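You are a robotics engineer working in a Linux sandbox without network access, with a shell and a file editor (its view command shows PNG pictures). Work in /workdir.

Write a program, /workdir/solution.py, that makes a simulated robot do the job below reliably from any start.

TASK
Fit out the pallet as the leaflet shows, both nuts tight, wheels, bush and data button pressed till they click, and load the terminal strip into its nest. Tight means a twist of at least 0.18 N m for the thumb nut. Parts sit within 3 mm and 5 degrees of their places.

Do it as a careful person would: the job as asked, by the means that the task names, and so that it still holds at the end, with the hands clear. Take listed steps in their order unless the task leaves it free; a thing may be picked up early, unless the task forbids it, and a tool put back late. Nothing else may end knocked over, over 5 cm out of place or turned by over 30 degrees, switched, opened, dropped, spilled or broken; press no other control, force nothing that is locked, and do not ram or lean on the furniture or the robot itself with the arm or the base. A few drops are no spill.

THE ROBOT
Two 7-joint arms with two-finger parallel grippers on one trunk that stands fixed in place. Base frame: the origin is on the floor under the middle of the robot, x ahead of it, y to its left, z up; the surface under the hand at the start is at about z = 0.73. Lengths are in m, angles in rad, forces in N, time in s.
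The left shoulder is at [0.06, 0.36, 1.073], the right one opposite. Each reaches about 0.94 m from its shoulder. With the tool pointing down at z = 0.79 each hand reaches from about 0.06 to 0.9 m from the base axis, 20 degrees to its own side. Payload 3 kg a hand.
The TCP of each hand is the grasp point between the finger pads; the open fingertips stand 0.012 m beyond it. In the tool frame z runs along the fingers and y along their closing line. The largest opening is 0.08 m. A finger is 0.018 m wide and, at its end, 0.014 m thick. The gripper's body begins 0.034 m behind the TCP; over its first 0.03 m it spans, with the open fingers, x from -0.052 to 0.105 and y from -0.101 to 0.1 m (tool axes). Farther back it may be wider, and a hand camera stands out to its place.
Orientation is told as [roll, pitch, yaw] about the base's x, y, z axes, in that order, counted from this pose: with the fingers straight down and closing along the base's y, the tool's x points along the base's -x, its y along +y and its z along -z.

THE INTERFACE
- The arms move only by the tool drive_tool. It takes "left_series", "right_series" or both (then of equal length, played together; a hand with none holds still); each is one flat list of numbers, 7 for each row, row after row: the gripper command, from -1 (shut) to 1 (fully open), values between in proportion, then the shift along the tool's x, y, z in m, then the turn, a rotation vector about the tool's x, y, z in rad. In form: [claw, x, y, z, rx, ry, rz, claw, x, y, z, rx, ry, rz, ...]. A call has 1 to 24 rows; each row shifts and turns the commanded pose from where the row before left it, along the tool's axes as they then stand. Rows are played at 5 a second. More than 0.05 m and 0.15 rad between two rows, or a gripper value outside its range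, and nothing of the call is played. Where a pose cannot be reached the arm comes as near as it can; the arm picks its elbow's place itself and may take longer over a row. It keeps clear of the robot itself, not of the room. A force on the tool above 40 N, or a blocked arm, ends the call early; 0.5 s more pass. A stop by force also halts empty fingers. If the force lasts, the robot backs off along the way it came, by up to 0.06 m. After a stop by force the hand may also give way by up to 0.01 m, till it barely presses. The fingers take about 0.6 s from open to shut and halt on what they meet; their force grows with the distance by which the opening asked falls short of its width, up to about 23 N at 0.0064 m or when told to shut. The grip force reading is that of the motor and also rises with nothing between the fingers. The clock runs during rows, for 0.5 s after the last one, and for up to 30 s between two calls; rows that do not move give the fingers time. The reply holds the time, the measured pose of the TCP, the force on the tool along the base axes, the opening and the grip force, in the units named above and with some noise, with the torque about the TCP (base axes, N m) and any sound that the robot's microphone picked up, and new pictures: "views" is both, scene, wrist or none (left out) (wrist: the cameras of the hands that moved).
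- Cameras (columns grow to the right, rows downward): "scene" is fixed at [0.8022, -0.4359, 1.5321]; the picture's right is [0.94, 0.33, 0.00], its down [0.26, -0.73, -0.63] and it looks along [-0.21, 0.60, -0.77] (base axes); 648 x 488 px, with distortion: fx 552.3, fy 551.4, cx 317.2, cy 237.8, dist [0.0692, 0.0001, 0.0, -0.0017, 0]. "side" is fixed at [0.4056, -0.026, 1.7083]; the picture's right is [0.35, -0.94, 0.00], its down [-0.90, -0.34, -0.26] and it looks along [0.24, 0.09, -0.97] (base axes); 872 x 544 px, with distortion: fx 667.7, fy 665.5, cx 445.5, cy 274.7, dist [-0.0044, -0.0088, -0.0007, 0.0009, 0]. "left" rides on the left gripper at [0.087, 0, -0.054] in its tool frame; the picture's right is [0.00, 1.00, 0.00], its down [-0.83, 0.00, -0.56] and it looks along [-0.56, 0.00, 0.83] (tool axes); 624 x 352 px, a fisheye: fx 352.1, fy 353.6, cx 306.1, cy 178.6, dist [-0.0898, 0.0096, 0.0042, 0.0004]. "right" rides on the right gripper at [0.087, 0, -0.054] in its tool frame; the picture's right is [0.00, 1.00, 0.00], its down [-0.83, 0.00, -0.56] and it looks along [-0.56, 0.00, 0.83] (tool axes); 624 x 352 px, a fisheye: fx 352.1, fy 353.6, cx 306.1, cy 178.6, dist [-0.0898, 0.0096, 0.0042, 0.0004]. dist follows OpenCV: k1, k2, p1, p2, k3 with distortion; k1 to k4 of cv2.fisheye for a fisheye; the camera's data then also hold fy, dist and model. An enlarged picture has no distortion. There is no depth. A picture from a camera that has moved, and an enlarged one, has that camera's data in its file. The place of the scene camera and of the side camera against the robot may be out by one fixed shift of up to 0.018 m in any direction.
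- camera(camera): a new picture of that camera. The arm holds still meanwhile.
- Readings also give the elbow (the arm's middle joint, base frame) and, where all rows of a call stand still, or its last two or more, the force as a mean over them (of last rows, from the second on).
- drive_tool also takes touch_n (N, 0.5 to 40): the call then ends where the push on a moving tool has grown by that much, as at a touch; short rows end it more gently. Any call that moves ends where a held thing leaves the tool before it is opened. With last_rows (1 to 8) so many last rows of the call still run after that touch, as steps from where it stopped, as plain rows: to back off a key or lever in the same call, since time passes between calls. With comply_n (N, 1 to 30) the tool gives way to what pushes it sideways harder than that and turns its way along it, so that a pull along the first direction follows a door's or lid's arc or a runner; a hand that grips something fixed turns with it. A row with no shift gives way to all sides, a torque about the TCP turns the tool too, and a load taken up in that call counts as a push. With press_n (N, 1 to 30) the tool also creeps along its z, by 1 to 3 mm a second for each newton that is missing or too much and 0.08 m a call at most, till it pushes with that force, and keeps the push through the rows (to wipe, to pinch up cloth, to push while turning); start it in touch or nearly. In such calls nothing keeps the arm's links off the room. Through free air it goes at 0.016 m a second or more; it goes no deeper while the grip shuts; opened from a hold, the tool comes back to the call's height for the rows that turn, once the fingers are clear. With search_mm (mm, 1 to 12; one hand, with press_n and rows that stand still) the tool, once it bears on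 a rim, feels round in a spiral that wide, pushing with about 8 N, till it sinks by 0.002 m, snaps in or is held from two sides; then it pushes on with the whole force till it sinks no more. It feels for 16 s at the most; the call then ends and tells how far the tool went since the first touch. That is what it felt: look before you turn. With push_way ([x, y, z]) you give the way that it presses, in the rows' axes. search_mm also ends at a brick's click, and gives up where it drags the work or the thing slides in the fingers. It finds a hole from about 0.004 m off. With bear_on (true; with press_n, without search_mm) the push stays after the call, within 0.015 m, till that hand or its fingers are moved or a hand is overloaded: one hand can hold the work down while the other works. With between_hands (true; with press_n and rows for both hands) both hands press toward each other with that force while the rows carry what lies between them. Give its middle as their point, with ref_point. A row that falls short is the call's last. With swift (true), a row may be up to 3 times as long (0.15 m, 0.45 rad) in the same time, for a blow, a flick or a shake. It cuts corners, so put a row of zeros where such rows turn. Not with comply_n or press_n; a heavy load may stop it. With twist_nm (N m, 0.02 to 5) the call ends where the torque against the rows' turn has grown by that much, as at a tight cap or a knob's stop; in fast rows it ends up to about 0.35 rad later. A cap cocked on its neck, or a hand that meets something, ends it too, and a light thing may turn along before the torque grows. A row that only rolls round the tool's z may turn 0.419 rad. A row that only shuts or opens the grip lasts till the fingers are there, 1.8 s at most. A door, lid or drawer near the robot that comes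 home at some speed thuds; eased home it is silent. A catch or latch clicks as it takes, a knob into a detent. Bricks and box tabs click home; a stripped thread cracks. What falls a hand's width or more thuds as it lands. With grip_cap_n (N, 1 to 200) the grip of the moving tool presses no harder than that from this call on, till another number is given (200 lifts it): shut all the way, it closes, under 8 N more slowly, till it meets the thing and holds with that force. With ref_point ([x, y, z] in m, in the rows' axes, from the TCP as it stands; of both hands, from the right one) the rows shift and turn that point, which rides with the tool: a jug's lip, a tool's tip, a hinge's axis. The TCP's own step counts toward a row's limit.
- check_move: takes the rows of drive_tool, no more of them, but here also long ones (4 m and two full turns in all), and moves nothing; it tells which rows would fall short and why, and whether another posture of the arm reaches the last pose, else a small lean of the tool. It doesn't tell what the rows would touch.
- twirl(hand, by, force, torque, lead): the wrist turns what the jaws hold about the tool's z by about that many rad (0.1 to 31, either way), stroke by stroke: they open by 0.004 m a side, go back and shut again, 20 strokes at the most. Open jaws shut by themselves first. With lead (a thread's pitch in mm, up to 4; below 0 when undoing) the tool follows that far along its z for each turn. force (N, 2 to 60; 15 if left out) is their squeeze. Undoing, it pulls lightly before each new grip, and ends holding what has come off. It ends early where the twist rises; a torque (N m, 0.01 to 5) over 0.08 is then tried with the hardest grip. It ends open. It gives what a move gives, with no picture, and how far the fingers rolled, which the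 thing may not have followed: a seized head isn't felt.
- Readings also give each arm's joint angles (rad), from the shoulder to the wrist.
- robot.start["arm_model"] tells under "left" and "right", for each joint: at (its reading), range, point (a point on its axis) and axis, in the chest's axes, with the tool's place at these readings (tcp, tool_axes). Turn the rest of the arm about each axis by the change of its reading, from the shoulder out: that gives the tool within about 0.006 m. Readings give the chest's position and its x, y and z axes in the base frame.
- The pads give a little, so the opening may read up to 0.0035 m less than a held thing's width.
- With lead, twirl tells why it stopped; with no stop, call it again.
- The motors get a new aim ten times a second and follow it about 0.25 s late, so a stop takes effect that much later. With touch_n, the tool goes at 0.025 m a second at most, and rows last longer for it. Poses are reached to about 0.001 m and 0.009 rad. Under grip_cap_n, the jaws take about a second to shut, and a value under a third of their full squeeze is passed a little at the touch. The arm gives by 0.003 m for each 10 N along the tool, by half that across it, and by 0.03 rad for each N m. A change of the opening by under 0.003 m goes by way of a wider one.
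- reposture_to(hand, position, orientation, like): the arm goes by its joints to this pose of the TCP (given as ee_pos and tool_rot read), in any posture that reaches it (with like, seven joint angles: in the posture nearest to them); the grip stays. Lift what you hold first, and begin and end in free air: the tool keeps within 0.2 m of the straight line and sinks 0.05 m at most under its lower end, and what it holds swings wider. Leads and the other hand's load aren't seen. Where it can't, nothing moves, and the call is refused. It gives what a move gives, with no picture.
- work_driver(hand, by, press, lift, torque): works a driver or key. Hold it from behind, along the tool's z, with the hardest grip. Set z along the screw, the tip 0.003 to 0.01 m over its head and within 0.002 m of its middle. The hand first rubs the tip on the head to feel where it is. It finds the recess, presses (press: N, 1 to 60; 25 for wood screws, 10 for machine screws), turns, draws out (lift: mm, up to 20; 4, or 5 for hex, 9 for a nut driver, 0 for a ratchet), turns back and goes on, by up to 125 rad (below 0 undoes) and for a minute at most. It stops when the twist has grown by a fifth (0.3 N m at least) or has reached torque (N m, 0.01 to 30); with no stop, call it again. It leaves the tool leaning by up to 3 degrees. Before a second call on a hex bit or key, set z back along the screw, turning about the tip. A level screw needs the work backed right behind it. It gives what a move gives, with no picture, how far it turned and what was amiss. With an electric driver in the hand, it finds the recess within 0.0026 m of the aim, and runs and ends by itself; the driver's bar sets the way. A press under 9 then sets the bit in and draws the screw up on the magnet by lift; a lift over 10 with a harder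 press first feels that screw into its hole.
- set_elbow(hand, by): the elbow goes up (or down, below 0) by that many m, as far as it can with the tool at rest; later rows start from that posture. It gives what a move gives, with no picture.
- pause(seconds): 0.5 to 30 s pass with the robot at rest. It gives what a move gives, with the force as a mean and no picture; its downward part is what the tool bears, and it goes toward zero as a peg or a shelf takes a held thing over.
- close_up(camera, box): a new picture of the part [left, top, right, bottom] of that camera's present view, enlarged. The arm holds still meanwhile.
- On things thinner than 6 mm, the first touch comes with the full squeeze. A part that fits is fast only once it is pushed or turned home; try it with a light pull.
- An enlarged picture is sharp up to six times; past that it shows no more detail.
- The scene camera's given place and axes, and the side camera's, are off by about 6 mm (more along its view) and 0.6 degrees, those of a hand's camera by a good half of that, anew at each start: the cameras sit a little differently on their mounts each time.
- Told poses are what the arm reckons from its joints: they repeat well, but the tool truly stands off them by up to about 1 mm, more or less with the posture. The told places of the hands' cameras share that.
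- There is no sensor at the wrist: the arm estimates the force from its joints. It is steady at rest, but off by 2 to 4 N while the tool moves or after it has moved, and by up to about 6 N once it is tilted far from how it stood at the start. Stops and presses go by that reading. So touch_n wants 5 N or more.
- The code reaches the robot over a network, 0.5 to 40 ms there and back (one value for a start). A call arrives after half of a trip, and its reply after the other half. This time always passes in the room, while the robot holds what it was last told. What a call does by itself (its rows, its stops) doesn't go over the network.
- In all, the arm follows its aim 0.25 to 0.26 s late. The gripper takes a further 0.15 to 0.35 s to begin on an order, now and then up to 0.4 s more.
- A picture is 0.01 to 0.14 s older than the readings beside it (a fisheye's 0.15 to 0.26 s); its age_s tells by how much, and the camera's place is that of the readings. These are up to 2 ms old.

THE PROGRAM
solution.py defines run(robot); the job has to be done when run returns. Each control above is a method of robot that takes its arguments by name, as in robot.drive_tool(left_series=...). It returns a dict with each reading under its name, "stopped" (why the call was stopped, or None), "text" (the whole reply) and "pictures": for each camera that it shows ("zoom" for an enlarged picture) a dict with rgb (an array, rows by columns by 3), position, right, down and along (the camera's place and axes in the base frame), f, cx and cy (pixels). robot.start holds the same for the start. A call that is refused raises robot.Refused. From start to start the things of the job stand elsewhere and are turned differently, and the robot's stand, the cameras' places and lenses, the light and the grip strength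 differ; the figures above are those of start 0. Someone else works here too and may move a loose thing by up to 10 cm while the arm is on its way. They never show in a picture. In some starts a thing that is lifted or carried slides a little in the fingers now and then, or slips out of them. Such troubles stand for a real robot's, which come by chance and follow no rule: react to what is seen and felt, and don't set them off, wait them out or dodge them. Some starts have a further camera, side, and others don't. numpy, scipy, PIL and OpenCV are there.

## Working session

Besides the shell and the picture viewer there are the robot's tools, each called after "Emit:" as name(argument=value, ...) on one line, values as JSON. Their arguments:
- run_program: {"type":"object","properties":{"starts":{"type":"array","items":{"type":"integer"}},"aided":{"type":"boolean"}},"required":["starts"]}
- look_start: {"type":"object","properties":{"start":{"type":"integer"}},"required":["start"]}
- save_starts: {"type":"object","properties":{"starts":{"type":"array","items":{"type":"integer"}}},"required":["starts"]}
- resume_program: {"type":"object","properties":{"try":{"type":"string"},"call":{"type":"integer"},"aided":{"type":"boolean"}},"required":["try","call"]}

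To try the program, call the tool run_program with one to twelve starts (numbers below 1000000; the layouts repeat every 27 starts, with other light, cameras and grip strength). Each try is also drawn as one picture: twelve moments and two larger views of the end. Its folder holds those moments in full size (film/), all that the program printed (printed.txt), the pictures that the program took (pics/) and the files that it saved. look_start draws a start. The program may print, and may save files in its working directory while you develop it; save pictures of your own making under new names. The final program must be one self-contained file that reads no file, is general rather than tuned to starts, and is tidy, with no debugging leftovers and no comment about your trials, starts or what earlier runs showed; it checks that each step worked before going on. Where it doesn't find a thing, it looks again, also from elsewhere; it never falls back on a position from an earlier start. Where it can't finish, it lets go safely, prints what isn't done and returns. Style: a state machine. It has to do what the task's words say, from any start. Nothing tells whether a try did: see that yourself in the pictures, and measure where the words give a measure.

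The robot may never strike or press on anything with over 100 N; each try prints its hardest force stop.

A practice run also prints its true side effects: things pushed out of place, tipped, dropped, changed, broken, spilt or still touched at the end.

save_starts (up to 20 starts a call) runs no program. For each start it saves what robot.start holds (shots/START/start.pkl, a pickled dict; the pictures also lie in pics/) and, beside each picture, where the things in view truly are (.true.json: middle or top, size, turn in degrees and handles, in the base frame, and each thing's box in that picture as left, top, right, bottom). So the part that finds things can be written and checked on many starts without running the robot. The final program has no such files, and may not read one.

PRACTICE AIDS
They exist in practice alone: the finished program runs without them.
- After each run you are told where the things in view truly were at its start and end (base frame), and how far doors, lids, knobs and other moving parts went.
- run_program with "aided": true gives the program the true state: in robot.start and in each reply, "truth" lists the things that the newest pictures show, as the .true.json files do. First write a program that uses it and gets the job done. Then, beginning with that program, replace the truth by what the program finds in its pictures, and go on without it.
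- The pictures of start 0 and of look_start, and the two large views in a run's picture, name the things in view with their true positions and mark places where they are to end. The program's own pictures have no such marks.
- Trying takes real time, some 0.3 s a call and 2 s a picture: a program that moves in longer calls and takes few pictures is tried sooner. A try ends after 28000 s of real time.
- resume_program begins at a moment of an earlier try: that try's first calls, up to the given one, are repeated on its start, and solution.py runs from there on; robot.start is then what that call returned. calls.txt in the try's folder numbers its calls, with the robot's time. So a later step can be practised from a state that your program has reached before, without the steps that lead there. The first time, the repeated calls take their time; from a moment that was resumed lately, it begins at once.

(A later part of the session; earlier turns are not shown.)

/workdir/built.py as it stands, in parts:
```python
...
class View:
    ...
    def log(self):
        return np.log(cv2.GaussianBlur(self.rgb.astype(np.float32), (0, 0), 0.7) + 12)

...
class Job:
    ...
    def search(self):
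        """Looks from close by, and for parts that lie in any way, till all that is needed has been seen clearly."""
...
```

```bash
cd /workdir && cat lg.py sh.py tail.py | head -120; python lg.py 038 417 | head -150
```

```text
"""compact summary of logs: lg.py RUN [start]"""
import sys,glob,re
for d in sorted(glob.glob(f'/workdir/runs/{sys.argv[1]}_start*'),key=lambda d:int(d.split('start')[1])):
    if len(sys.argv)>2 and d.split('start')[1] not in sys.argv[2:]: continue
    T=open(d+'/log.txt').read(); out=[]
    gf=re.findall(r'gf ([\d.]+)',T)
    for blk in re.split(r'\n(?=\[\d+ p)',T):
        m=re.match(r'\[(\d+) p(\d+)\].* (\w+)$',blk.split('\n')[0])
        if not m: continue
        n,st=m[1],m[3]
        if st=='CHOOSE':
            k=re.search(r'\n  ([a-z ]+) \[.*(left|right) -> (\S+).*lean (\d+)/(\d+)',blk)
            if k: out.append(k[1].split()[-1][:3]+k[2][0].upper()+('*' if k[3]=='spot' else '')+(f'({k[4]}/{k[5]})' if max(int(k[4]),int(k[5]))>25 else ''))
        if st=='INSERT':
            f=re.findall(r"touch_n': (\d+)",blk); out.append(':'+(f[-1] if f else '?')+('S' if 'search_mm' in blk else ''))
        if st=='TIGHTEN': out.append('T'+''.join(x[0] for x in re.findall(r"fingers_slip: (\w+)",blk)).lower())
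        if st in('PULL_PALLET','SURVEY','INSPECT','RECOVER','DRAG'): out.append(st[:4])
        for x in re.findall(r'MISHAP (.*)',blk): out.append(f'<<{n} {st}: {x[:90]}>>')
        for x in re.findall(r'heard: (\w+)',blk):
            if x!='snap': out.append(f'!{x}@{n}')
        if 'leant' in blk: out.append(f'!!LEANT@{n}')
        if 'Traceback' in blk: out.append('CRASH '+blk[-400:])
    print(d.split('_')[-1],'gf',gf[:1],' '.join(out).replace(' :',':'))
"""sh.py RUN START FROMCALL TOCALL: part of a log"""
import sys,re
T=open(f'/workdir/runs/{sys.argv[1]}_start{sys.argv[2]}/log.txt').read()
for blk in re.split(r'\n(?=\[\d+ p)',T):
    m=re.match(r'\[(\d+) p',blk)
    if m and int(sys.argv[3])<=int(m[1])<=int(sys.argv[4]):
        blk=re.sub(r'stopped in row (\d+) \(\w+ hand\): the (force on the tool changed|torque grew).*',r'STOP\1',blk)
        blk=re.sub(r' cpu \d+| tilt 0.[01]|\'|touch_n|twist_nm','',blk); blk=re.sub(r' +',' ',blk).replace('[ ','[').replace(' ]',']')
        if 'INSPECT' in blk.split('\n')[0] and len(sys.argv)<6: blk=blk.split('\n')[0]
        print('\n'.join(l[:190] for l in blk.split('\n')))


# ---- development logging (not part of the final program)
import time as _time, pickle as _pickle, traceback as _tb
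np.set_printoptions(precision=1, suppress=True, linewidth=220)
_log = open('log.txt', 'w'); _rec = open('rec.pkl', 'wb')
_S = dict(calls=0, t=0.0, pics=0, job=None, truth=[], ey=0, el={h: [0,0,0] for h in HANDS})
def L(*a): print(*a, file=_log, flush=True)
def P(p): return f"{p[:3,3]*1e3} tilt {angle_between(p[:3,2],UP)/DEG:.1f} yaw {yaw_of(p)/DEG:.1f}"
class _Robot:
    def __init__(s, r): s.r = r; s.start = r.start; s.Refused = r.Refused
    def __getattr__(s, name):
        def call(**kw):
            _S['calls'] += 1
            rep = getattr(s.r, name)(**kw)
            _S['t'] = rep.get('time_s', _S['t'])
            if rep.get('pictures'): _S['pics'] += 1
            if rep.get('truth'): _S['truth'] = rep['truth']
            if 'left_elbow' in rep: _S['ey'] = max(_S['ey'], rep['left_elbow'][1])
            if name == 'reposture_to': L(f"    [{_S['calls']}] ELBOW {kw['hand']} {np.array(_S['el'][kw['hand']])*100} -> {np.array(rep[kw['hand']+'_elbow'])*100} dq {np.abs(np.array(rep[kw['hand']+'_joint angles'])-kw['like']).max():.3f} dp {(np.array(rep[kw['hand']+'_ee_pos'])-kw['position'])*1e3} t {_S['t']:.1f} {rep['stopped'] or ''}")
            if 'left_elbow' in rep: _S['el'] = {h: rep[h+'_elbow'] for h in HANDS}
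            if name == 'drive_tool':
                h = 'left' if 'left_series' in kw else 'right'
                extra = [x for x in rep['text'].split('\n') if not re.match(r'(time_s|left_|right_|chest|truth|left joints|right joints|stops so far)', x.strip())]
                opts = {k: v for k, v in kw.items() if 'series' not in k and k not in ('push_way', 'grip_cap_n')}
                if opts or extra or abs(np.array(rep[h+'_wrist_force'])).max() > 7:
                    L(f"    [{_S['calls']}] {h[0]} {opts} {np.array(rep[h+'_ee_pos'])*1e3} F{np.array(rep[h+'_wrist_force'])} Tz {rep[h+'_ft_torque'][2]} op {rep[h+'_opening']*1e3:.1f}", ' | '.join(x[:110] for x in extra))
                elif kw[h+'_series'][1:6] == [0]*5 and len(kw[h+'_series']) == 7 and kw[h+'_series'][6]: _S.setdefault('rip', []).append((rep[h+'_opening']*1e3, rep[h+'_ft_torque'][2], rep[h+'_finger_force']))
            return rep
        return call
def _wrap_state(name):
    f = getattr(Job, name)
    def g(self):
        L(f"[{_S['calls']} p{_S['pics']}] {_S['t']:.0f}s cpu {_time.process_time():.0f} {name.upper()}")
        try: r = f(self)
        except Mishap as e: L('  MISHAP', e); raise
        except Exception: L('  MISHAP BREAKDOWN', _tb.format_exc()); raise
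        m = self.move
        if name == 'choose' and r is State.APPROACH:
            ln = lambda p: angle_between(p[:3, 2], -UP) / DEG
            L(f"  {m.part.kind.name} {P(m.part.pose)} {m.arm.hand} -> {m.seat.at if m.seat else 'spot '+P(m.target)} cost {m.cost:.1f} w {m.grip.width:.1f} play {m.play} lean {ln(m.pick):.0f}/{ln(m.target@m.grip.tool):.0f}")
        if name == 'choose' and r is State.DRAG: L(f"  DRAG {m.part.kind.name} {P(m.part.pose)} {m.arm.hand} from {P(m.start)} by {m.shift*1e3} cost {m.cost:.1f}")
        if name in ('survey', 'search'):
            for p in self.bench.loose: L('  ', p.kind.name, P(p.pose), f'{p.score:.2f}')
        if name in ('find_kit', 'survey', 'calibrate', 'pull_pallet'):
            b = self.bench; L('  board', P(b.board), 'pallet', P(b.pallet), 'leaflet', P(b.leaflet))
        if name == 'calibrate':
            for a in self.arms: L('  corr', a.correction[:3, 3] * 1e3, turn_vector(a.correction[:3, :3]) / DEG)
        if name == 'carry' and r is State.INSERT: L('  target', P(m.target), 'tool z goal %.1f' % ((m.target @ inverse(self.held))[2, 3] * 1e3))
        return r
    setattr(Job, name, g)
for _s in State:
    if _s is not State.END: _wrap_state(_s.name.lower())
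_move = Arm.move
def _logged_move(arm, *goals, **k):
    ys, _ = arm.chain.elbow_along(arm.joints, goals); q0 = arm.joints
    _pickle.dump((arm.hand, q0, arm.aim, goals), _mov)
    try: _move(arm, *goals, **k)
    finally:
        y = arm.readings[arm.hand + '_elbow'][1]; _pickle.dump((arm.joints, arm.pose), _mov); _mov.flush()
        if abs(y - ys[-1]) > .012: L(f"    [{_S['calls']}] PRED {arm.hand} from {ys[0]*1e3:.0f} pred {ys[-1]*1e3:.0f} got {y*1e3:.0f} q {q0} -> {arm.joints}")
Arm.move = _logged_move; _mov = open('mov.pkl', 'wb')
def _plain(x):
    b = _S['job'].bench
    if isinstance(x, Arm): return ('arm', x.hand)
    if isinstance(x, Kind): return ('kind', x.name)
    if isinstance(x, Part): return ('part', x.kind.name, x.pose, x.score, b.loose.index(x) if x in b.loose else -1)
    if isinstance(x, Seat): return ('seat', b.seats.index(x))
    if isinstance(x, Bench): return ('bench',)
    if isinstance(x, (View, Terrain)): return (type(x).__name__,)
    if isinstance(x, Shape): return ('shape', next((k.name for k in LEAFLET_ORDER if k.shape is x), '?'))
    if isinstance(x, (list, tuple)): return ('list', [_plain(y) for y in x])
    return ('value', x)
def _snapshot():
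    j = _S['job']; b = j.bench
    return dict(board=b.board, pallet=b.pallet, leaflet=b.leaflet, loose=[(p.kind.name, p.pose, p.score) for p in b.loose],
                seats=[(s.filled, s.done, s.height) for s in b.seats], corr={a.hand: a.correction for a in j.arms}, mount={a.hand: a.mount for a in j.arms},
                readings={k: v for k, v in j.readings.items() if k.startswith(HANDS)}, call=_S['calls'], pics=_S['pics'], truth=_S['truth'])
def _wrap(name, show):
    f = globals()[name]
    def g(*a, **k):
        snap, args = _snapshot(), [_plain(x) for x in a]
        try: r = f(*a, **k)
        except Mishap: _pickle.dump((name, snap, args, None), _rec); _rec.flush(); raise
        _pickle.dump((name, snap, args, _plain(r)), _rec); _rec.flush()
        L(f"  p{_S['pics']} {name}:", show(r, *a, **k)); return r
    globals()[name] = g
start417 gf ['26.7'] SURV dowR <<63 CARRY: the right arm was stopped in row 1 (right hand): the held thing left the tool; the command>> RECO INSP SURV dowL*(30/60) dowL:6 dowL:6S nesL:6 nutR:6 Tt nutL(44/10):6S Tt wheL:6 wheL:6S wheL:6S wheR:6S butR:6S busR:20S <<448 PRESS: the bush does not click>> RECO INSP SURV busR(7/45) busR(9/35):20S <<533 PRESS: the bush does not click>> RECO INSP SURV busR(27/10) busR(31/10):6 flaR:6 strR:6 INSP
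```

```bash
cd /workdir && cat src/e_bench.py; sed -n 1,140p src/b_shapes.py
```

```text
# ---------------------------------------------------------------- what stands on the table

TABLE_TOP = 0.73
BOARD_TOP = TABLE_TOP + BOARD_THICKNESS * MM
PLATE_TOP = BOARD_TOP + PLATE_THICKNESS * MM
PALLET, BOARD, HOLDERS = pallet_shape(), board_shape(), holders_shape()
LEAFLET, SURROUNDINGS = leaflet_shape(), surroundings_shape()
BOARD_SLAB = Shape(10).block(*BOARD_HALF, -BOARD_THICKNESS, 0)
LABEL = Shape(1).solid(False, (-116, 250, 0), (7, 50, 0.1))
ROUND = 24


@dataclass(frozen=True, eq=False)
class Kind:
    """A sort of part. Lengths are in mm, in its own frame, where z is up once it is fitted."""
    name: str
    shape: Shape
    colour: str
    spins: int     # how many turns about z leave it looking the same
    width: float   # along x, where it is gripped
    floor: float   # the fingers stay above this z
    seats: tuple   # its places on the pallet
    seated: float  # its origin's height over the plate there
    travel: float  # how far it slides from the first touch to there
    clicks: bool = False
    ends_alike: bool = False
    rights_itself: float = 0  # let go at this many degrees from upright, it surely ends upright

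    @property
    def reversible(self):
        """Whether it fits either way up; a snap takes only one way."""
        return self.ends_alike and not self.clicks

    @property
    def large(self):
        return self.width >= 30

    @cached_property
    def radius(self):
        return np.linalg.norm(np.vstack(self.shape.hulls()), axis=1).max()


DOWEL = Kind("dowel", dowel_shape(), "grey", ROUND, 8, -3, DOWEL_HOLES, 8.4, 9, ends_alike=True)
NEST = Kind("nest", nest_shape(), "black", 1, 56, -8, ((0, 0),), 8.1, 29, rights_itself=20)
NUT = Kind("thumb nut", nut_shape(), "yellow", ROUND, 26, -6, STUDS, 32.3, 7, rights_itself=22)
WHEEL = Kind("wheel", wheel_shape(), "white", ROUND, 26, -6, POSTS, 8.7, 12, clicks=True, ends_alike=True, rights_itself=28)
BUTTON = Kind("data button", button_shape(), "blue", ROUND, 24, -5.5, (BUTTON_HOLE,), 6.2, 9, clicks=True, rights_itself=8)
BUSH = Kind("bush", bush_shape(), "red", ROUND, 18, -6, (BUSH_HOLE,), 6.7, 9, clicks=True, rights_itself=10)
FLAG = Kind("flag", flag_shape(), "yellow", 2, 4, 2, (FLAG_SLOT,), 8, 9, ends_alike=True)
STRIP = Kind("terminal strip", strip_shape(), "orange", 2, 30, -2, (POCKET,), 18.7, 6, rights_itself=25)
LEAFLET_ORDER = (DOWEL, NEST, NUT, WHEEL, BUTTON, BUSH, FLAG, STRIP)


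@dataclass(eq=False)
class Part:
    kind: Kind
    pose: np.ndarray
    score: float = 1.0
    view: View = None      # the picture that it was last seen in
    suspect: bool = False  # seen as it was when that led nowhere
    seat: "Seat" = None    # where it sits without having clicked

    @property
    def tilt(self):
        return angle_between(self.pose[:3, 2], UP)


def placed(parts):
    return [(part.kind.shape, part.pose) for part in parts]


@dataclass(eq=False)
class Seat:
    """A place on the pallet, and how far the work there has got."""
    kind: Kind
    at: tuple
    height: float
    filled: bool = False
    done: bool = False
    efforts: int = 0  # half turns or presses given to its part

    def on(self, pallet):
        return pallet @ pose(np.array([*self.at, self.height]) * MM)

    def fill(self, clicked):
        self.filled, self.efforts = True, 0
        self.done = clicked if self.kind.clicks else self.kind is not NUT

    def clear(self):
        self.filled, self.done, self.height = False, False, self.kind.seated


class Terrain:
    """The height of whatever stands at each spot of the table."""
    CORNER = np.array([0.35, -0.65])
    CELLS = (850, 1450)

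    def __init__(self, things):
        self.heights = np.full(self.CELLS, TABLE_TOP, np.float32)
        patches = [(apply(where, hull), 0) for shape, where in things for hull in shape.hulls()]
        patches += [(apply(where, rim), depth) for shape, where in things for rim, depth in shape.hollows]
        for corners, depth in sorted(patches, key=lambda patch: patch[0][:, 2].max() + patch[1] / 10):
            outline = cv2.convexHull(((corners[:, 1::-1] - self.CORNER[::-1]) / MM).round().astype(np.int32))
            cv2.fillConvexPoly(self.heights, outline, float(corners[:, 2].max() - depth))
        self.widened = {0: self.heights}

    def under(self, points, margin=0):
        """The greatest height within margin mm of each point; with a margin below 0, the least."""
        if margin not in self.widened:
            spread, square = (cv2.dilate if margin > 0 else cv2.erode), round(0.41 * abs(margin))
            self.widened[margin] = spread(spread(self.heights, np.ones((2 * square + 1,) * 2, np.uint8)),
                                          cv2.getStructuringElement(cv2.MORPH_CROSS, (3, 3)),
                                          iterations=abs(margin) - square)
        cell = np.clip(((points[..., :2] - self.CORNER) / MM + 0.5).astype(int), 0, np.array(self.CELLS) - 1)
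        return self.widened[margin][cell[..., 0], cell[..., 1]]

    def gap(self, points, margin=0):
        return (points[..., 2] - self.under(points, margin)).min(-1)


class Bench:
    """All that is known of the table."""

    def __init__(self):
        self.board = self.pallet = self.leaflet = None
        self.loose = []
        self.suspects = []  # parts as they were thought to lie when that led nowhere
        self.seats = [Seat(kind, at, kind.seated) for kind in LEAFLET_ORDER for at in kind.seats]

    @property
    def wall(self):
        """The y of the wall on the left; till the board is found, the wall is taken to be close by."""
        return WALL_ASIDE * MM + (0 if self.board is None else self.board[1, 3])

    def fitted(self, without=None):
        return [Part(seat.kind, seat.on(self.pallet)) for seat in self.seats if seat.filled and seat is not without]

    def holders(self):
        """The kinds that stand in holders on the board, each with its pose there."""
        places = [(DOWEL, (*at, 18)) for at in DOWEL_HOLDERS] + [(FLAG, (*FLAG_HOLDER, 17))]
        return [(kind, self.board @ pose(np.array(place) * MM)) for kind, place in places]

    def in_holder(self, part):
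        return part.tilt < 12 * DEG and any(distance(where, part.pose) < 11 * MM for _, where in self.holders())

    def on_pallet(self, part):
        points = apply(inverse(self.pallet) @ part.pose, part.kind.shape.skin)
        return (np.abs(points[:, :2]) / MM < np.add(PLATE_HALF, 10)).all(1).any()

    def fixed_things(self, without=None):
        return [(HOLDERS, self.board), (PALLET, self.pallet)] + placed(self.fitted(without))

    def near_things(self, without=None):
        """What stands on the board, less one part or seat."""
        return self.fixed_things(without) + placed(part for part in self.loose if part is not without)

    def things(self, without=None):
        if self.board is None:
            return []
        return [(BOARD_SLAB, self.board), (LEAFLET, self.leaflet), (SURROUNDINGS, self.board)] + self.near_things(without)

    def open_seats(self, kind):
        return [seat for seat in self.seats if seat.kind is kind and not seat.filled]

    def unfinished(self):
        """A seat whose part is in but not yet fast, or None."""
        return next((seat for seat in self.seats if seat.filled and not seat.done), None)

    def parts(self, kind):
        return [part for part in self.loose if part.kind is kind]

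    def missing(self, or_suspect=False):
        """The kinds of which fewer parts are known than are still needed."""
        return [kind for kind in LEAFLET_ORDER
                if sum(not (or_suspect and part.suspect) for part in self.parts(kind)) < len(self.open_seats(kind))]

    def enter(self, part):
        """Notes a part. Of two that would stand in one place, or of too many, the less clear is dropped."""
        for other in self.suspects:
            if other.kind is part.kind and distance(other.pose, part.pose) < 8 * MM and abs(other.tilt - part.tilt) < 20 * DEG:
                part.score, part.suspect = min(part.score - 0.15, 0.8), True
        kept = []
        for other in sorted([*self.loose, part], key=lambda known: -known.score):
            apart = all(distance(other.pose, known.pose) > 0.3 * (other.kind.width + known.kind.width) * MM for known in kept)
            if apart and sum(known.kind is other.kind for known in kept) < len(self.open_seats(other.kind)):
                kept.append(other)
        self.loose = kept

    def terrain(self, without=None, more=()):
        return Terrain(self.things(without) + list(more))

    def ground(self, parts):
        """What a loose part can lie on, with some of the other loose ones."""
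        return Terrain([(BOARD_SLAB, self.board), (LEAFLET, self.leaflet), *self.fixed_things(), *placed(parts)])


# ---------------------------------------------------------------- models of the parts

def box_skin(low, high, spacing):
    """Points on the faces of a box given in mm."""
    lines = [np.linspace(a, b, math.ceil((b - a) / spacing) + 1) for a, b in zip(low, high)]
    grid = np.stack(np.meshgrid(*lines), -1).reshape(-1, 3)
    return grid[((grid == low) | (grid == high)).any(1)] * MM


class Shape:
    """A part as the edges that a camera sees and the solids that hide things. Built in mm."""

    def __init__(self, spacing, roughness=0.3):
        self.spacing, self.roughness = spacing, roughness * MM
        self.edges = np.zeros((0, 4, 3))  # point, tangent and the normals of the two faces
        self.walls = []                   # upright cylinders whose outline is an edge
        self.solids = []                  # (is round, middle, half size)
        self.hollows = []                 # (corners of the rim, depth)

    def _add_edges(self, points, *directions):
        columns = [points * MM] + [np.broadcast_to(d, points.shape) for d in directions]
        self.edges = np.concatenate([self.edges, np.stack(columns, 1)])
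        return self

    def ring(self, radius, z, at=(0, 0), faces=(90, 0)):
        """A level circle; its faces' normals rise by these angles from straight outward."""
        count = max(10, round(2 * math.pi * radius / min(self.spacing, 1.5)))
        angles = np.arange(count) * 2 * math.pi / count
        out = np.c_[np.cos(angles), np.sin(angles), np.zeros(count)]
        normals = [out * math.cos(a * DEG) + UP * math.sin(a * DEG) for a in faces]
        return self._add_edges(out * radius + [*at, z], np.cross(UP, out), *normals)

    def line(self, start, end, normal_a, normal_b):
        start, end = np.array(start, float), np.array(end, float)
        count = max(3, round(np.linalg.norm(end - start) / self.spacing))
        points = start + np.outer((np.arange(count) + 0.5) / count, end - start)
        return self._add_edges(points, unit(end - start), normal_a, normal_b)

    def recess(self, middle, half, z, depth=0):
        """The rim of a rectangular hole in a level face; its depth matters where a part can lie in it."""
        (x, y), (dx, dy) = middle, half
        if depth:
            self.hollows.append((np.array(list(itertools.product((x - dx, x + dx), (y - dy, y + dy), [z]))) * MM, depth * MM))
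        for side in (-1, 1):
            self.line((x + side * dx, y - dy, z), (x + side * dx, y + dy, z), UP, UP)
            self.line((x - dx, y + side * dy, z), (x + dx, y + side * dy, z), UP, UP)
        return self

    def solid(self, is_round, middle, half):
        self.solids.append((is_round, np.array(middle) * MM, np.array(half) * MM))
        return self

    def cylinder(self, radius, bottom, top, at=(0, 0)):
        self.walls.append((np.array(at) * MM, radius * MM, bottom * MM, top * MM))
        return self.solid(True, (*at, (bottom + top) / 2), (radius, radius, (top - bottom) / 2))

    def block(self, half_x, half_y, bottom, top, foot=True):
        middle = np.array([0, 0, (bottom + top) / 2])
        half = np.array([half_x, half_y, (top - bottom) / 2])
        axes = np.eye(3)
        for along, (a, b) in enumerate(((1, 2), (0, 2), (0, 1))):
            for sa, sb in itertools.product((-1, 1), repeat=2):
                if foot or (b == 2 and sb > 0):
                    centre = middle + half * (sa * axes[a] + sb * axes[b])
                    reach = half * axes[along]
                    self.line(centre - reach, centre + reach, sa * axes[a], sb * axes[b])
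        return self.solid(False, middle, half)

    def seen_edges(self, eye):
        """Points and tangents of the edges that show from eye, all in the part's frame."""
        sight, markings = unit(eye - self.edges[:, 0]), (self.edges[:, 2] == self.edges[:, 3]).all(1)
        facing = np.maximum((sight * self.edges[:, 2]).sum(1), (sight * self.edges[:, 3]).sum(1)) - 0.25 * markings
        points, tangents = [self.edges[facing > 0, 0]], [self.edges[facing > 0, 1]]
        for at, radius, bottom, top in self.walls:
            offset = eye[:2] - at
            if np.linalg.norm(offset) > 2 * radius:
                bearing = math.atan2(offset[1], offset[0])
                spread = math.acos(radius / np.linalg.norm(offset))
                count = max(3, round((top - bottom) / (min(self.spacing, 1.5) * MM)))
                heights = bottom + (np.arange(count) + 0.5) / count * (top - bottom)
                for angle in (bearing - spread, bearing + spread):
                    foot = at + radius * np.array([math.cos(angle), math.sin(angle)])
                    points.append(np.c_[np.tile(foot, (count, 1)), heights])
                    tangents.append(np.tile(UP, (count, 1)))
        points, tangents = np.vstack(points), np.vstack(tangents)
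        shown = ~self.hides(points, eye, -0.15 * MM)
        return points[shown], tangents[shown]

    def hides(self, points, eye, margin):
        """Which sight lines from the points to eye cross a solid grown by margin."""
        ray = eye - points
        ray[np.abs(ray) < 1e-9] = 1e-9
        hidden = np.zeros(len(points), bool)
        for is_round, middle, half in self.solids:
            start, size = points - middle, half + margin
            low, high = (-size - start) / ray, (size - start) / ray
            enter = np.maximum(np.minimum(low, high).max(1), 0)
            leave = np.minimum(np.maximum(low, high).min(1), 1)
            if is_round:
                a = (ray[:, :2] ** 2).sum(1)
                b = (ray[:, :2] * start[:, :2]).sum(1)
                root = np.sqrt(np.maximum(b * b - a * ((start[:, :2] ** 2).sum(1) - size[0] ** 2), 0))
                enter, leave = np.maximum(enter, (-b - root) / a), np.minimum(leave, (root - b) / a)
            hidden |= leave > enter
        return hidden

    def hulls(self):
        """The corner points of each solid."""
        angles = np.arange(24) * 15 * DEG
        circle = np.array([(math.cos(a), math.sin(a), z) for z in (-1, 1) for a in angles])
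        cube = np.array(list(itertools.product((-1, 1), repeat=3)))
        return [middle + half * (circle if is_round else cube) for is_round, middle, half in self.solids]

    @cached_property
    def skin(self):
        """Points all round the part."""
        return np.vstack([self.edges[:, 0], *self.hulls()])

    @cached_property
    def cloud(self):
        """Points all over the part's faces."""
        points = []
        for is_round, middle, half in self.solids:
            grid = box_skin(-half / MM, half / MM, 3)
            if is_round:
                grid[:, :2] = unit(grid[:, :2]) * np.abs(grid[:, :2]).max(1, keepdims=True)
            points.append(middle + grid)
        return np.vstack(points)


# Places on the pallet in mm: x away from the robot, y to its left, z from the plate's top.
PLATE_HALF = (66, 81)
PLATE_THICKNESS = 17
DOWEL_HOLES = ((18.5, 30), (18.5, -30))
STUDS = ((0, 62), (0, -62))
POSTS = ((54, 69), (54, -69), (-54, 69), (-54, -69))
BUSH_HOLE = (-49.1, -26)
BUTTON_HOLE = (49, 0)
```

```bash
cd /workdir && python sh.py 038 417 425 620 | head -130; grep -c "" runs/038_start417/log.txt
```

```text
[425 p103] 629s CHOOSE
 bush [625.3 -266.6 754.1] yaw 0.0 right -> (-49.1, -26) cost 3.7 w 18.0 play 5 lean 20/20
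[425 p103] 629s APPROACH
 [427] ELBOW right [27. -24.3 129.4] -> [27.5 -25.5 129.6] dq 0.021 dp [0.6 -0.3 -0.1] t 632.2 
 [428] ELBOW right [27.5 -25.5 129.6] -> [28. -27. 129.7] dq 0.017 dp [0.5 0.3 -0.2] t 633.1 
 [429] ELBOW right [28. -27. 129.7] -> [28.4 -28.2 129.8] dq 0.045 dp [0.6 -0.1 0.] t 634.0 
 [430] ELBOW right [28.4 -28.2 129.8] -> [29.1 -30.4 129.7] dq 0.007 dp [0.4 0.6 -0.1] t 634.9 
 p104 look_again: 0.95 [1.3 -1. -0.4] [-0.9 -1.1 -0.]
[432 p104] 636s GRASP
 [434] r {: 9} [625.2 -265.6 764.6] F[-0.8 1.9 1.8] Tz -0.05 op 28.6 
[436 p104] 642s CARRY
 p105 measure_held: [-0.1 0.5 -0.6] [0.2 1.7 -0.1] op 17.1 gf 27.3
 p106 measure_pallet: [740. 10.4 756.9] yaw -0.4 0.66
 target [690.7 -15.2 763.6] yaw -105.5 tool z goal 773.9
[440 p106] 646s INSERT
 [442] r {: 6} [688.2 -14.8 782.1] F[-0.3 1.4 1.7] Tz -0.01 op 17.1 STOP3
 [443] r {press_n: 9, search_mm: 3} [691. -16.9 778.4] F[0.4 2.4 1.8] Tz -0.1 op 16.8 the right tool went since the first touch: [0.0021, -0.002, -0.0036] | stopped in row 2 (right hand): it
 [444] r {: 12} [691.5 -17.2 777.5] F[0.8 2. 3.1] Tz -0.06 op 16.8 STOP4
 [445] r {: 20} [694. -17. 774.3] F[4.2 1.7 16.6] Tz -0.05 op 16.8 
[448 p106] 670s PRESS
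 [454] l {: 12} [692.1 -16.7 788.9] F[2.5 1.1 0.6] Tz 0.01 op 10.1 STOP7
 [455] l {: 22} [693.7 -17.2 788.6] F[2.2 1.5 2.2] Tz -0.07 op 10.4 STOP6
 MISHAP the bush does not click
[456 p106] 685s RECOVER
[456 p106] 685s INSPECT
[480 p112] 720s SURVEY
 p115 identify: bush 0.64 [695.7 -13.7 770.8] tilt 38.9 yaw 75.2 from [707.4 -35.2]
 p117 identify: terminal strip 0.70 [811.5 -250.5 747.3] yaw -98.6 from [811.2 -253.4]
 p118 identify: bush 0.74 [695.5 -17. 770.1] tilt 38.2 yaw 76.6 from [707.1 -19.6]
 p120 identify: terminal strip 0.88 [810.5 -250. 747.8] yaw 81.2 from [810.9 -250.6]
 p121 identify: bush 0.69 [695.3 -19.2 770.5] tilt 37.6 yaw 76.9 from [707.1 -4.8]
 terminal strip [810.5 -250. 747.8] yaw 81.2 0.88
 flag [700.9 -128.2 757.] tilt 0.3 yaw 0.7 0.84
 bush [695.5 -17. 770.1] tilt 38.2 yaw 76.6 0.74
 board [699.1 10.2 740.] yaw 0.1 pallet [740.4 11. 757.1] yaw -0.3 leaflet [837.7 9.7 730.] yaw 0.4
[497 p121] 742s CHOOSE
 bush [695.5 -17. 770.1] tilt 38.2 yaw 76.6 right -> (-49.1, -26) cost 12.2 w 18.0 play 5 lean 7/45
[497 p121] 742s APPROACH
 [499] ELBOW right [21. -34.6 136.3] -> [20.6 -33.6 136.4] dq 0.005 dp [0.3 -0.5 0.5] t 748.7 
 [500] ELBOW right [20.6 -33.6 136.4] -> [20.4 -33. 136.5] dq 0.045 dp [0.2 -0.1 0.4] t 749.6 
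 [501] ELBOW right [20.4 -33. 136.5] -> [20. -32.1 136.5] dq 0.019 dp [0.3 -0.5 0.6] t 750.5 
 [502] ELBOW right [20. -32.1 136.5] -> [19.7 -31.2 136.5] dq 0.004 dp [0.2 -0.6 0.5] t 751.5 
 [503] ELBOW right [19.7 -31.2 136.5] -> [19.6 -30.7 136.5] dq 0.052 dp [0.2 -0.1 0.4] t 752.4 
 p122 look_again: 0.81 [3. -0.7 -1.3] [-0.2 -2.4 -0.3]
[507 p122] 758s CHOOSE
 bush [698.4 -17.7 768.8] tilt 35.8 yaw 75.8 right -> (-49.1, -26) cost 10.9 w 18.0 play 2 lean 9/35
[507 p122] 758s APPROACH
 [508] ELBOW right [32.1 -25.2 123.7] -> [31.6 -24.2 123.8] dq 0.043 dp [-0. -0.4 0.] t 760.1 
 [509] ELBOW right [31.6 -24.2 123.8] -> [30.6 -22.4 123.9] dq 0.025 dp [-0. 0. -0.2] t 761.0 
 [510] ELBOW right [30.6 -22.4 123.9] -> [30. -21.3 123.9] dq 0.050 dp [-0. -0.2 -0.3] t 761.9 
 p123 look_again: 0.84 [-0.1 0.5 -0.9] [0.3 -0.1 -0.2]
[512 p123] 764s GRASP
 [514] r {: 9} [699. -18.9 780.8] F[0.5 0.9 1.7] Tz 0.07 op 22.1 
[516 p123] 770s CARRY
 [517] ELBOW right [32.9 -24. 121.4] -> [33.7 -25.8 121.2] dq 0.015 dp [-0.2 0.3 -0.1] t 770.7 
 [518] ELBOW right [33.7 -25.8 121.2] -> [34.4 -27.2 120.9] dq 0.002 dp [-0. -0.4 -0.1] t 771.6 
 [519] ELBOW right [34.4 -27.2 120.9] -> [35.1 -28.9 120.2] dq 0.016 dp [-0.2 0.3 -0.] t 772.4 
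 [520] ELBOW right [35.1 -28.9 120.2] -> [35.7 -30.4 119.6] dq 0.002 dp [-0. -0. -0.] t 773.3 
 [521] ELBOW right [35.7 -30.4 119.6] -> [36.2 -31.6 118.9] dq 0.027 dp [0.2 -0.2 0.1] t 774.2 
 p124 measure_held: [-4.7 -0.1 1.4] [-0. -16.6 -0.] op 16.8 gf 27.0
 p125 measure_pallet: [740.7 10.3 757.1] yaw -0.2 0.87
 target [691.5 -15.5 763.8] yaw 74.9 tool z goal 777.2
[525 p125] 777s INSERT
 [527] r {: 6} [683.2 -13.4 782.4] F[-0.8 2.7 1.8] Tz -0.24 op 16.8 STOP5
 [528] r {press_n: 9, search_mm: 3} [677.6 -12.5 774.9] F[-1.8 2.8 1.7] Tz -0.3 op 16.8 the right tool went since the first touch: [-0.0057, 0.0009, -0.007] | stopped in row 2 (right hand): 
 [529] r {: 12} [676.8 -11.5 773.6] F[-3.7 2.8 3.5] Tz -0.37 op 16.8 STOP2
 [530] r {: 20} [677.1 -11.3 772.2] F[-6.2 1.2 15.7] Tz -0.35 op 16.8 
[533 p125] 797s PRESS
 [536] ELBOW right [11.3 -35.6 139.5] -> [11.2 -35.2 139.5] dq 0.015 dp [0.4 0.3 0.1] t 802.2 
 [537] ELBOW right [11.2 -35.2 139.5] -> [11.1 -34.8 139.5] dq 0.029 dp [0.4 0.4 0.1] t 803.1 
 [538] ELBOW right [11.1 -34.8 139.5] -> [11. -34.4 139.5] dq 0.046 dp [0.4 0.3 0.1] t 804.0 
 [544] l {: 12} [692.1 -15.8 790.1] F[0.2 0.7 1.1] Tz 0.0 op 10.1 STOP7
 [545] l {: 22} [692.9 -16.1 789.4] F[2.2 0.7 3.2] Tz -0.09 op 10.1 STOP6
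 MISHAP the bush does not click
[546 p125] 819s RECOVER
[546 p125] 819s INSPECT
[567 p131] 849s SURVEY
 p134 identify: bush 0.72 [683.6 -9.9 770.6] tilt 35.8 yaw -101.6 from [700.9 -38.7]
 p136 identify: terminal strip 0.70 [811.6 -250.4 747.3] yaw -98.6 from [812.1 -253.6]
 p137 identify: bush 0.96 [682.5 -12.8 771.5] tilt 36.8 yaw -102.3 from [696.4 -14.8]
 p139 identify: terminal strip 0.86 [810.4 -249.8 747.8] yaw 81.2 from [810.5 -250.3]
 bush [682.5 -12.8 771.5] tilt 36.8 yaw -102.3 0.96
 terminal strip [810.4 -249.8 747.8] yaw 81.2 0.86
 flag [701.3 -129. 757.] tilt 0.5 yaw 0.6 0.80
 board [699.4 10.2 740.] yaw 0.1 pallet [740.2 10.8 757.2] yaw -0.3 leaflet [837.8 9.8 730.] yaw 0.2
[583 p139] 871s CHOOSE
 bush [682.5 -12.8 771.5] tilt 36.8 yaw -102.3 right -> (-49.1, -26) cost 5.7 w 18.0 play 5 lean 27/10
[583 p139] 871s APPROACH
 p140 look_again: 0.81 [1. 0.9 -3.3] [-1.2 -3.6 -0.3]
[586 p140] 877s CHOOSE
 bush [683.5 -11.9 768.1] tilt 40.6 yaw -103.1 right -> (-49.1, -26) cost 6.2 w 18.0 play 5 lean 31/10
[586 p140] 877s APPROACH
 p141 look_again: 0.83 [0.6 -1.1 -0.2] [0.4 -0.1 0.4]
[588 p141] 879s GRASP
 [590] r {: 9} [677.3 -11.8 777.8] F[-1.2 1.4 1.] Tz -0.05 op 27.7 
[592 p141] 885s CARRY
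 [593] ELBOW right [31.1 -22.8 123.5] -> [30. -21. 123.6] dq 0.015 dp [0.3 0.2 0.3] t 885.8 
 [594] ELBOW right [30. -21. 123.6] -> [29.3 -19.9 123.5] dq 0.015 dp [0.3 -0.3 0.] t 886.6 
 [595] ELBOW right [29.3 -19.9 123.5] -> [28.1 -18.1 123.3] dq 0.010 dp [-0.2 -0.2 -0.5] t 887.5 
 [596] ELBOW right [28.1 -18.1 123.3] -> [27.3 -17. 123.1] dq 0.014 dp [-0.3 -0.3 -0.6] t 888.4 
 [597] ELBOW right [27.3 -17. 123.1] -> [26.2 -15.5 122.7] dq 0.007 dp [-0.1 0.1 -0.2] t 889.3 
 [598] ELBOW right [26.2 -15.5 122.7] -> [25.3 -14.3 122.3] dq 0.004 dp [-0.3 0.1 -0.1] t 890.2 
 p142 measure_held: [-0.9 0.2 1.3] [0.2 3.6 0.] op 16.8 gf 26.9
 p143 measure_pallet: [739.9 10.7 756.9] yaw -0.3 0.82
 target [690.6 -15.1 763.6] yaw -90.2 tool z goal 776.9
[601 p143] 893s INSERT
 [603] r {: 6} [690.5 -15.6 776.7] F[0.6 2.4 -0.6] Tz 0.04 op 16.8 heard: snap | STOP6
[605 p143] 900s CHECK
 p144 measure_pallet: [740. 10.6 757.] yaw -0.3 0.75
 p144 measure_seated: bush 0.84 [0. -0.1 0.1] [0.5 -2. -0.]
[606 p144] 900s CHOOSE
 flag [701.3 -129. 757.] tilt 0.5 yaw 0.6 right -> (-50, 24) cost 5.1 w 26.0 play 5 lean 1/0
[606 p144] 900s APPROACH
 p145 look_again: 0.85 [-1.1 0.2 -0.2] [0.3 -0.6 -0.6]
[608 p145] 901s GRASP
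 [610] r {: 9} [699.8 -129.3 775.8] F[-0.4 0.9 0.5] Tz -0.06 op 35.8 
[612 p145] 907s CARRY
 p146 measure_held: [0.1 0.4 1.9] [0.4 0.9 0.2] op 25.2 gf 27.2
 p147 measure_pallet: [739.7 10.7 757.] yaw -0.3 0.80
 target [689.8 34.9 765.] yaw -0.3 tool z goal 786.0
[615 p147] 910s INSERT
 [617] r {: 6} [690.1 34.2 784.9] F[0.5 0.6 1.3] Tz -0.02 op 25.2 STOP6
[619 p147] 916s CHECK
 p148 measure_pallet: [740. 10.9 757.] yaw -0.3 0.87
 p148 measure_seated: flag 0.89 [0.8 -0.3 -0.7] [0.1 -2.7 0.3]
[620 p148] 916s CHOOSE
 terminal strip [810.4 -249.8 747.8] yaw 81.2 right -> (-7, 0) cost 3.1 w 30.0 play 5 lean 0/0
[620 p148] 916s APPROACH
 p149 look_again: 1.00 [-0. -0.2 0.3] [0. -0. 0.]
500
```

```bash
cd /workdir && python lg.py 038; python lg.py 037
```

```text
start417 gf ['26.7'] SURV dowR <<63 CARRY: the right arm was stopped in row 1 (right hand): the held thing left the tool; the command>> RECO INSP SURV dowL*(30/60) dowL:6 dowL:6S nesL:6 nutR:6 Tt nutL(44/10):6S Tt wheL:6 wheL:6S wheL:6S wheR:6S butR:6S busR:20S <<448 PRESS: the bush does not click>> RECO INSP SURV busR(7/45) busR(9/35):20S <<533 PRESS: the bush does not click>> RECO INSP SURV busR(27/10) busR(31/10):6 flaR:6 strR:6 INSP
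start418 gf ['30.6'] SURV dowL:6 dowL:6S nesL:6 nutR nutR:6 Tt nutL:6S Tt wheL:6 wheL wheL:6S wheL:6 wheL(38/20) wheL*(35/22) wheL*(36/22) <<303 GRASP: the fingers missed the wheel>> RECO INSP SURV wheR wheR:6 butL:6 busR:6 flaR flaR:6 strR:6S INSP
start419 gf ['40.9'] SURV dowR:6 dowL:6 nesL:6 nutR:6 Tt nutR:6 Tt wheL:6S wheL:6S wheR:6S wheL:6S butL:6 busR:6S flaR flaR:6 strR:6 INSP
start420 gf ['38.2'] SURV PULL dowL:6 dowL:6S nesL:6 nutL:6 Tt nutL:6 Tt wheL:6 wheL:6S wheL:6 wheL:6S butL(30/30):6S busR:6 flaR:6 strR* strL:6 INSP
start421 gf ['28.5'] SURV PULL dowL:6 dowL:6S nesL:6 nutL:6 Tt nutR(25/30) nutR(23/30):6 Tt wheL:6 wheL:6S wheL:6S wheR(26/10):6 butL:6S busR busR:6S <<402 CARRY: the bush has swung too far in the fingers>> RECO busL:6 flaR:6 strR* strR* strL:6 INSP
start422 gf ['36.5'] SURV dowL:6S dowL:6S nesL:6 nutL:6 Tt nutR:6 Tt wheL:6S wheL <<260 CARRY: the left arm was stopped in row 7 (left hand): the held thing left the tool; the commanded>> RECO INSP SURV wheL:6 wheL:6S wheL:6 butR:6S busR:6 flaR:6 strR:6 INSP
start423 gf ['35.0'] SURV busR* busR* PULL dowL:6 dowL:6 nesL nesL:6 nutR nutR:6 Tt nutR nutR:6 Tt wheL:6S wheL:6S wheR:6S wheL:6S butL:6 busL:6 flaR flaR:6 strR <<420 CARRY: the right arm was stopped in row 7 (right hand): the held thing left the tool; the command>> RECO INSP SURV strR:6S INSP
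start424 gf ['28.8'] SURV dowL:6S dowL:6 nesL:6 nutL:6 Tt nutL:6 Tt wheL:6 wheL:6 wheL:6 wheL:6 butL:6 busL <<301 CARRY: the left arm was stopped in row 1 (left hand): the held thing left the tool; the commanded>> RECO INSP SURV busR:6 flaL:6 strL:6 INSP
start425 gf ['31.2'] SURV wheR* PULL dowL:6 dowL:6 nesL:6 nutL:6 Tt nutR:6 Tt wheL:6 wheL:6S wheR:6 wheL:6S butL:6S busR* busR* busL(30/60):6 flaR flaR:6S strR:6 INSP
start426 gf ['31.0'] SURV busR* PULL dowL:6 dowL:6 nesL:6 nutL:6 Tt nutL:6 Tt wheL:6 wheL:6S wheL:6 wheL:6S butR* butL:6S busL <<369 APPROACH: the bush is not where it was>> RECO INSP SURV busR*(30/60) busL:6 flaL:6 strL:6 INSP
start427 gf ['31.6'] SURV PULL dowL:6 dowL:6 nesL* nesL:6 nutL:6 Tt nutR:6 Tt wheL:6 wheL:6 wheL:6 wheL(32/0):6S butL:6 busL*(30/60) busL*(30/60) busR busR:6 flaR flaR:6 strR:6 <<458 CHECK: the terminal strip does not show in its seat>> RECO INSP
start428 gf ['20.8'] SURV strR* PULL dowL:6 dowL:6 nesL* nesL:6 nutL:6 Tt nutL:6 Tt wheL:6S wheL:6 wheR:6S wheL(30/10):6S butL*(30/60) butL:6 busR:6 flaR:6 strR:6 INSP
start405 gf ['22.1'] SURV dowR:6 dowL:6 nesL:6 nutR:6 Tt nutL:6 Tt wheL:6 wheL:6 wheL:6 wheR:6 butL:6 busL:6 flaR:6 strR:6 INSP
start406 gf ['37.9'] SURV dowL:6 dowL:6 nesL:6 nutL:6 Tt nutR:6 Tt wheL:6S wheL:6 wheL:6 wheL:6S butL:6S busL:6 flaL:6 strL:6 INSP
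start407 gf ['44.1'] SURV dowL:6 dowL:6 nesL:6 nutL:6 Tt nutL:6S Tt wheL:6 wheL <<242 APPROACH: the wheel is not where it was>> RECO INSP SURV wheR:6 wheL:6S wheL:6 butL:6 busR* busR(50/40):6 flaL flaL:6 strR:6 INSP
start408 gf ['42.7'] SURV busR* PULL dowL:6 dowL:6 nesL:6 nutL:6 Tt nutR:6 Tt wheL:6 wheL:6S wheL:6S wheL:6S butR(30/30):6 busR:6 flaR flaR:6 strR:6 INSP
start409 gf ['25.9'] SURV wheR* PULL dowL:6 dowL:6 nesL:6 nutR <<148 GRASP: the fingers missed the thumb nut>> RECO INSP SURV nutR nutR:6 Tt nutR nutR(30/30):6 Tt wheL:6S wheL:6S wheL:6S wheL wheL:6S butR(30/30) butR(30/30):6 busL:6 flaR flaR:6 strR(35/35) strR(35/35):6 INSP
start410 gf ['35.9'] SURV wheL* wheL* PULL dowL:6 dowL:6S nesL* nesL(30/30):6 nutL:6 Tt nutR nutR:6 Tt wheL:6 wheL wheL:6 wheL:6 wheL <<340 APPROACH: the wheel is not where it was>> RECO INSP SURV wheR wheR:6S butR(30/30):6S busR busR:12S <<436 CHECK: the bush does not show in its seat>> RECO INSP SURV flaR:6 strR:6S INSP
start411 gf ['43.5'] SURV dowL:6S dowL:6 nesL:6 nutL:6 Tt nutL nutL:6 Tt wheL:6 wheL:6 wheL:6S wheL:6 butL butL:6 busR:6 flaL flaL:6 strR* strL:6 INSP
start412 gf ['23.4'] SURV dowL:6 dowL:6 nesL:6 nutL:6 Tt nutR:6 Tt wheL:6 wheL:6S wheL:6S wheL:6 butL:6 busR busR:6 flaR:6 strR strR:6 INSP
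start413 gf ['31.9'] SURV butR* PULL dowL:6 dowL:6 nesL:6 nutR:6 Tt nutR(21/40) nutR(24/30):6 Tt wheL:6S wheR(30/0) wheR(31/0):6 wheR:6S wheL:6S butL:6S:6S busL:6S flaR flaR:6 strR:6 INSP
start414 gf ['42.1'] SURV PULL dowL:6 dowL:6 nesL:6 nutL:6 Tt nutR nutR:6 Tt wheL:6 wheL:6 wheL:6S wheL:6S butL:6S busR:6 flaL flaL:6 strL:6 INSP
start415 gf ['43.1'] SURV dowL:6 dowL:6 nesL:6 nutR nutR:6 Tt nutR nutR:6 Tt wheL:6S wheL:6S wheL:6S wheR:6S butR:6 busR busR:6 flaR flaR:6 strR* strR:6 INSP
start416 gf ['41.8'] SURV dowL:6 dowL:6S nesL <<93 CARRY: the left arm was stopped in row 8 (left hand): the held thing left the tool; the commanded>> RECO INSP SURV nesL:6 nutR:6 Tt nutL nutL:6 Tt wheL:6S wheL:6 wheL <<312 APPROACH: the wheel is not where it was>> RECO INSP SURV wheL:6S wheR:6S butR:6S busR:6S flaR:6 strR:6 INSP
```

```bash
cd /workdir && cat > t46.py <<'EOF'
import glob,re,numpy as np
rows=[]
for d in sorted(glob.glob('/workdir/runs/0[23]*_start*')):
    try: T=open(d+'/log.txt').read()
    except: continue
    blks=re.split(r'\n(?=\[\d+ p)',T); kind=None; goal=None
    for i,b in enumerate(blks):
        st=b.split('\n')[0].split()[-1]
        if st=='CHOOSE':
            k=re.search(r'\n  ([a-z ]+) \[.*(left|right) -> (\S+).*lean (\d+)/(\d+)',b)
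            if k: kind=k[1]; lean=k[5]
        if st=='CARRY':
            g=re.search(r'tool z goal ([\d.]+)',b)
            if g: goal=float(g[1])
        if st=='INSERT' and kind in('wheel','bush','data button'):
            calls=re.findall(r"\[(\d+)\] [lr] (\{.*?\}) \[([^\]]*)\] F.*",b)
            lines=[l for l in b.split('\n') if re.search(r'\] [lr] \{',l)]
            out=[];p0=None
            for l in lines:
                m=re.search(r"\[(\d+)\] [lr] (\{.*?\}) \[([^\]]*)\]",l); p=np.array(m[3].split(),float)
                if m[2]=='{}': continue
                if p0 is None: p0=p
                tag='S' if 'search' in m[2] else re.search(r'\d+',m[2])[0]
                out.append(f"{tag}:d{np.linalg.norm((p-p0)[:2]):.1f}/s{p[2]-goal:.1f}{'!' if 'snap' in l else ''}")
            nxt=blks[i+1].split('\n')[0].split()[-1] if i+1<len(blks) else ''
            rows.append((d[14:],kind,lean,out,nxt))
n=0
for r in rows:
    if not r[3] or not r[3][-1].endswith('!') or len(r[3])>2 or (len(r[3])==2 and not r[3][1].startswith('S')): print(*r); n+=1
print(len(rows),n)
d=[float(re.search(r'd([\d.]+)',r[3][1])[1]) for r in rows if len(r[3])==2 and r[3][1].startswith('S') and r[3][1].endswith('!')]
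print(len(d),np.percentile(d,[50,75,90,95,99,100]))
EOF
python t46.py
```

```text
022_start0 wheel 0 ['6:d0.0/s9.9', '12:d0.3/s-0.1!'] CHECK
022_start0 wheel 0 ['6:d0.0/s10.7', '12:d0.1/s-0.3!'] CHECK
022_start0 wheel 20 ['6:d0.0/s10.4', '12:d0.2/s-0.3!'] CHECK
022_start0 data button 10 ['6:d0.0/s8.4', '12:d0.8/s0.3!'] CHECK
024_start1 wheel 0 ['6:d0.0/s11.3', '12:d0.5/s0.8!'] CHECK
024_start1 wheel 0 ['6:d0.0/s10.6', '12:d0.3/s-0.3!'] CHECK
024_start1 data button 10 ['6:d0.0/s8.5', '12:d0.6/s0.7!'] CHECK
024_start12 wheel 0 ['6:d0.0/s10.7', '12:d0.4/s0.1!'] CHECK
024_start12 wheel 10 ['6:d0.0/s10.1', '12:d0.5/s0.0!'] CHECK
024_start12 data button 20 ['6:d0.0/s9.7', '12:d0.5/s9.8'] CARRY
024_start2 wheel 0 ['6:d0.0/s10.8', '12:d0.4/s0.3!'] CHECK
024_start2 wheel 20 ['6:d0.0/s10.6', '12:d0.7/s0.1', '20:d0.5/s-2.8!'] CHECK
024_start3 data button 30 ['6:d0.0/s9.0', '12:d0.4/s9.0'] CARRY
024_start4 wheel 0 ['6:d0.0/s10.6', '12:d0.5/s0.1!'] CHECK
024_start4 wheel 0 ['6:d0.0/s11.0', '12:d0.5/s0.3!'] CHECK
024_start4 wheel 20 ['6:d0.0/s9.9', '12:d0.0/s0.0!'] CHECK
024_start4 wheel 0 ['6:d0.0/s11.3', '12:d0.8/s10.5'] CARRY
024_start5 data button 30 ['6:d0.0/s9.3', '12:d0.4/s9.2'] CARRY
024_start6 wheel 0 ['6:d0.0/s11.1', '12:d0.1/s10.2'] CARRY
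024_start6 wheel 0 ['6:d0.0/s11.0', '12:d0.4/s0.6!'] CHECK
024_start6 wheel 0 ['6:d0.0/s10.6', '12:d0.5/s0.1!'] CHECK
024_start7 wheel 0 ['6:d0.0/s10.6', '12:d0.4/s9.2'] CARRY
024_start7 wheel 20 ['6:d0.0/s10.4', '12:d0.5/s0.2!'] CHECK
024_start7 bush 20 ['6:d0.0/s8.1', '12:d0.9/s7.2'] CARRY
024_start7 bush 20 ['6:d0.0/s7.6', 'S:d2.1/s6.5', '12:d1.8/s5.2', '20:d4.5/s1.3', '28:d5.4/s-1.1'] CARRY
024_start8 wheel 0 ['6:d0.0/s10.7', '12:d0.3/s0.2!'] CHECK
024_start8 wheel 10 ['6:d0.0/s11.3', '12:d0.1/s10.9'] CARRY
024_start8 wheel 10 ['6:d0.0/s10.8', '12:d0.3/s9.7'] CARRY
024_start9 wheel 0 ['6:d0.0/s10.7', '12:d0.3/s0.6!'] CHECK
024_start9 wheel 0 ['6:d0.0/s10.7', '12:d0.4/s0.2!'] CHECK
024_start9 wheel 10 ['6:d0.0/s10.6', '12:d0.4/s-0.1!'] CHECK
024_start9 wheel 20 ['6:d0.0/s11.4', '12:d0.2/s11.0'] CARRY
024_start9 bush 20 ['6:d0.0/s8.2', '12:d0.3/s8.0'] CARRY
024_start9 bush 20 ['6:d0.0/s7.2', 'S:d0.8/s-0.2', '12:d0.9/s-0.2', '20:d1.2/s-0.2', '28:d1.2/s-0.3'] RECOVER
026_start15 data button 30 ['6:d0.0/s8.4', 'S:d3.0/s0.2', '12:d2.3/s-0.6', '20:d1.4/s-1.4!'] CHECK
031_start37 data button 20 ['6:d0.0/s9.4', 'S:d3.8/s1.6', '12:d2.7/s0.4!'] CHECK
032_start203 bush 10 ['6:d0.0/s8.2', 'S:d2.3/s7.7'] CARRY
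034_start302 bush 20 ['6:d0.0/s9.2', 'S:d4.4/s2.2', '12:d4.3/s1.9', '20:d2.5/s-1.2'] PRESS
035_start321 wheel 10 ['6:d0.0/s11.9', 'S:d1.4/s0.3', '12:d1.2/s0.3', '20:d0.4/s-0.7'] RECOVER
035_start322 wheel 20 ['6:d0.0/s0.1', '12:d0.2/s0.0', '20:d0.4/s-0.1'] PRESS
036_start332 wheel 10 ['6:d0.0/s11.3', 'S:d0.6/s0.4', '12:d0.1/s0.3', '20:d0.3/s0.1'] PRESS
036_start332 wheel 10 ['6:d0.0/s10.9', 'S:d0.7/s0.7', '12:d0.6/s0.5', '20:d0.5/s-1.6!'] CHECK
036_start334 data button 20 ['6:d0.0/s9.9', 'S:d3.3/s9.6'] CARRY
036_start339 wheel 40 ['6:d0.0/s11.6', 'S:d0.9/s0.8', '12:d0.9/s0.7', '20:d0.9/s0.0'] PRESS
036_start343 wheel 0 ['6:d0.0/s10.7', 'S:d0.6/s-0.2', '12:d0.6/s-0.2', '20:d0.6/s-0.3'] PRESS
037_start410 bush 20 ['6:d0.0/s9.8', 'S:d4.9/s1.7', '12:d4.4/s0.2!'] CHECK
037_start413 data button 20 ['6:d0.0/s9.7', 'S:d1.9/s7.9'] CARRY
038_start417 bush 20 ['6:d0.0/s8.2', 'S:d3.5/s4.5', '12:d4.1/s3.6', '20:d6.2/s0.4'] PRESS
038_start417 bush 35 ['6:d0.0/s5.2', 'S:d5.7/s-2.3', '12:d6.7/s-3.6', '20:d6.5/s-5.0'] PRESS
038_start421 bush 20 ['6:d0.0/s8.0', 'S:d2.4/s6.4'] CARRY
533 50
228 [0.8   1.1   1.73  2.4   3.711 5.   ]
```

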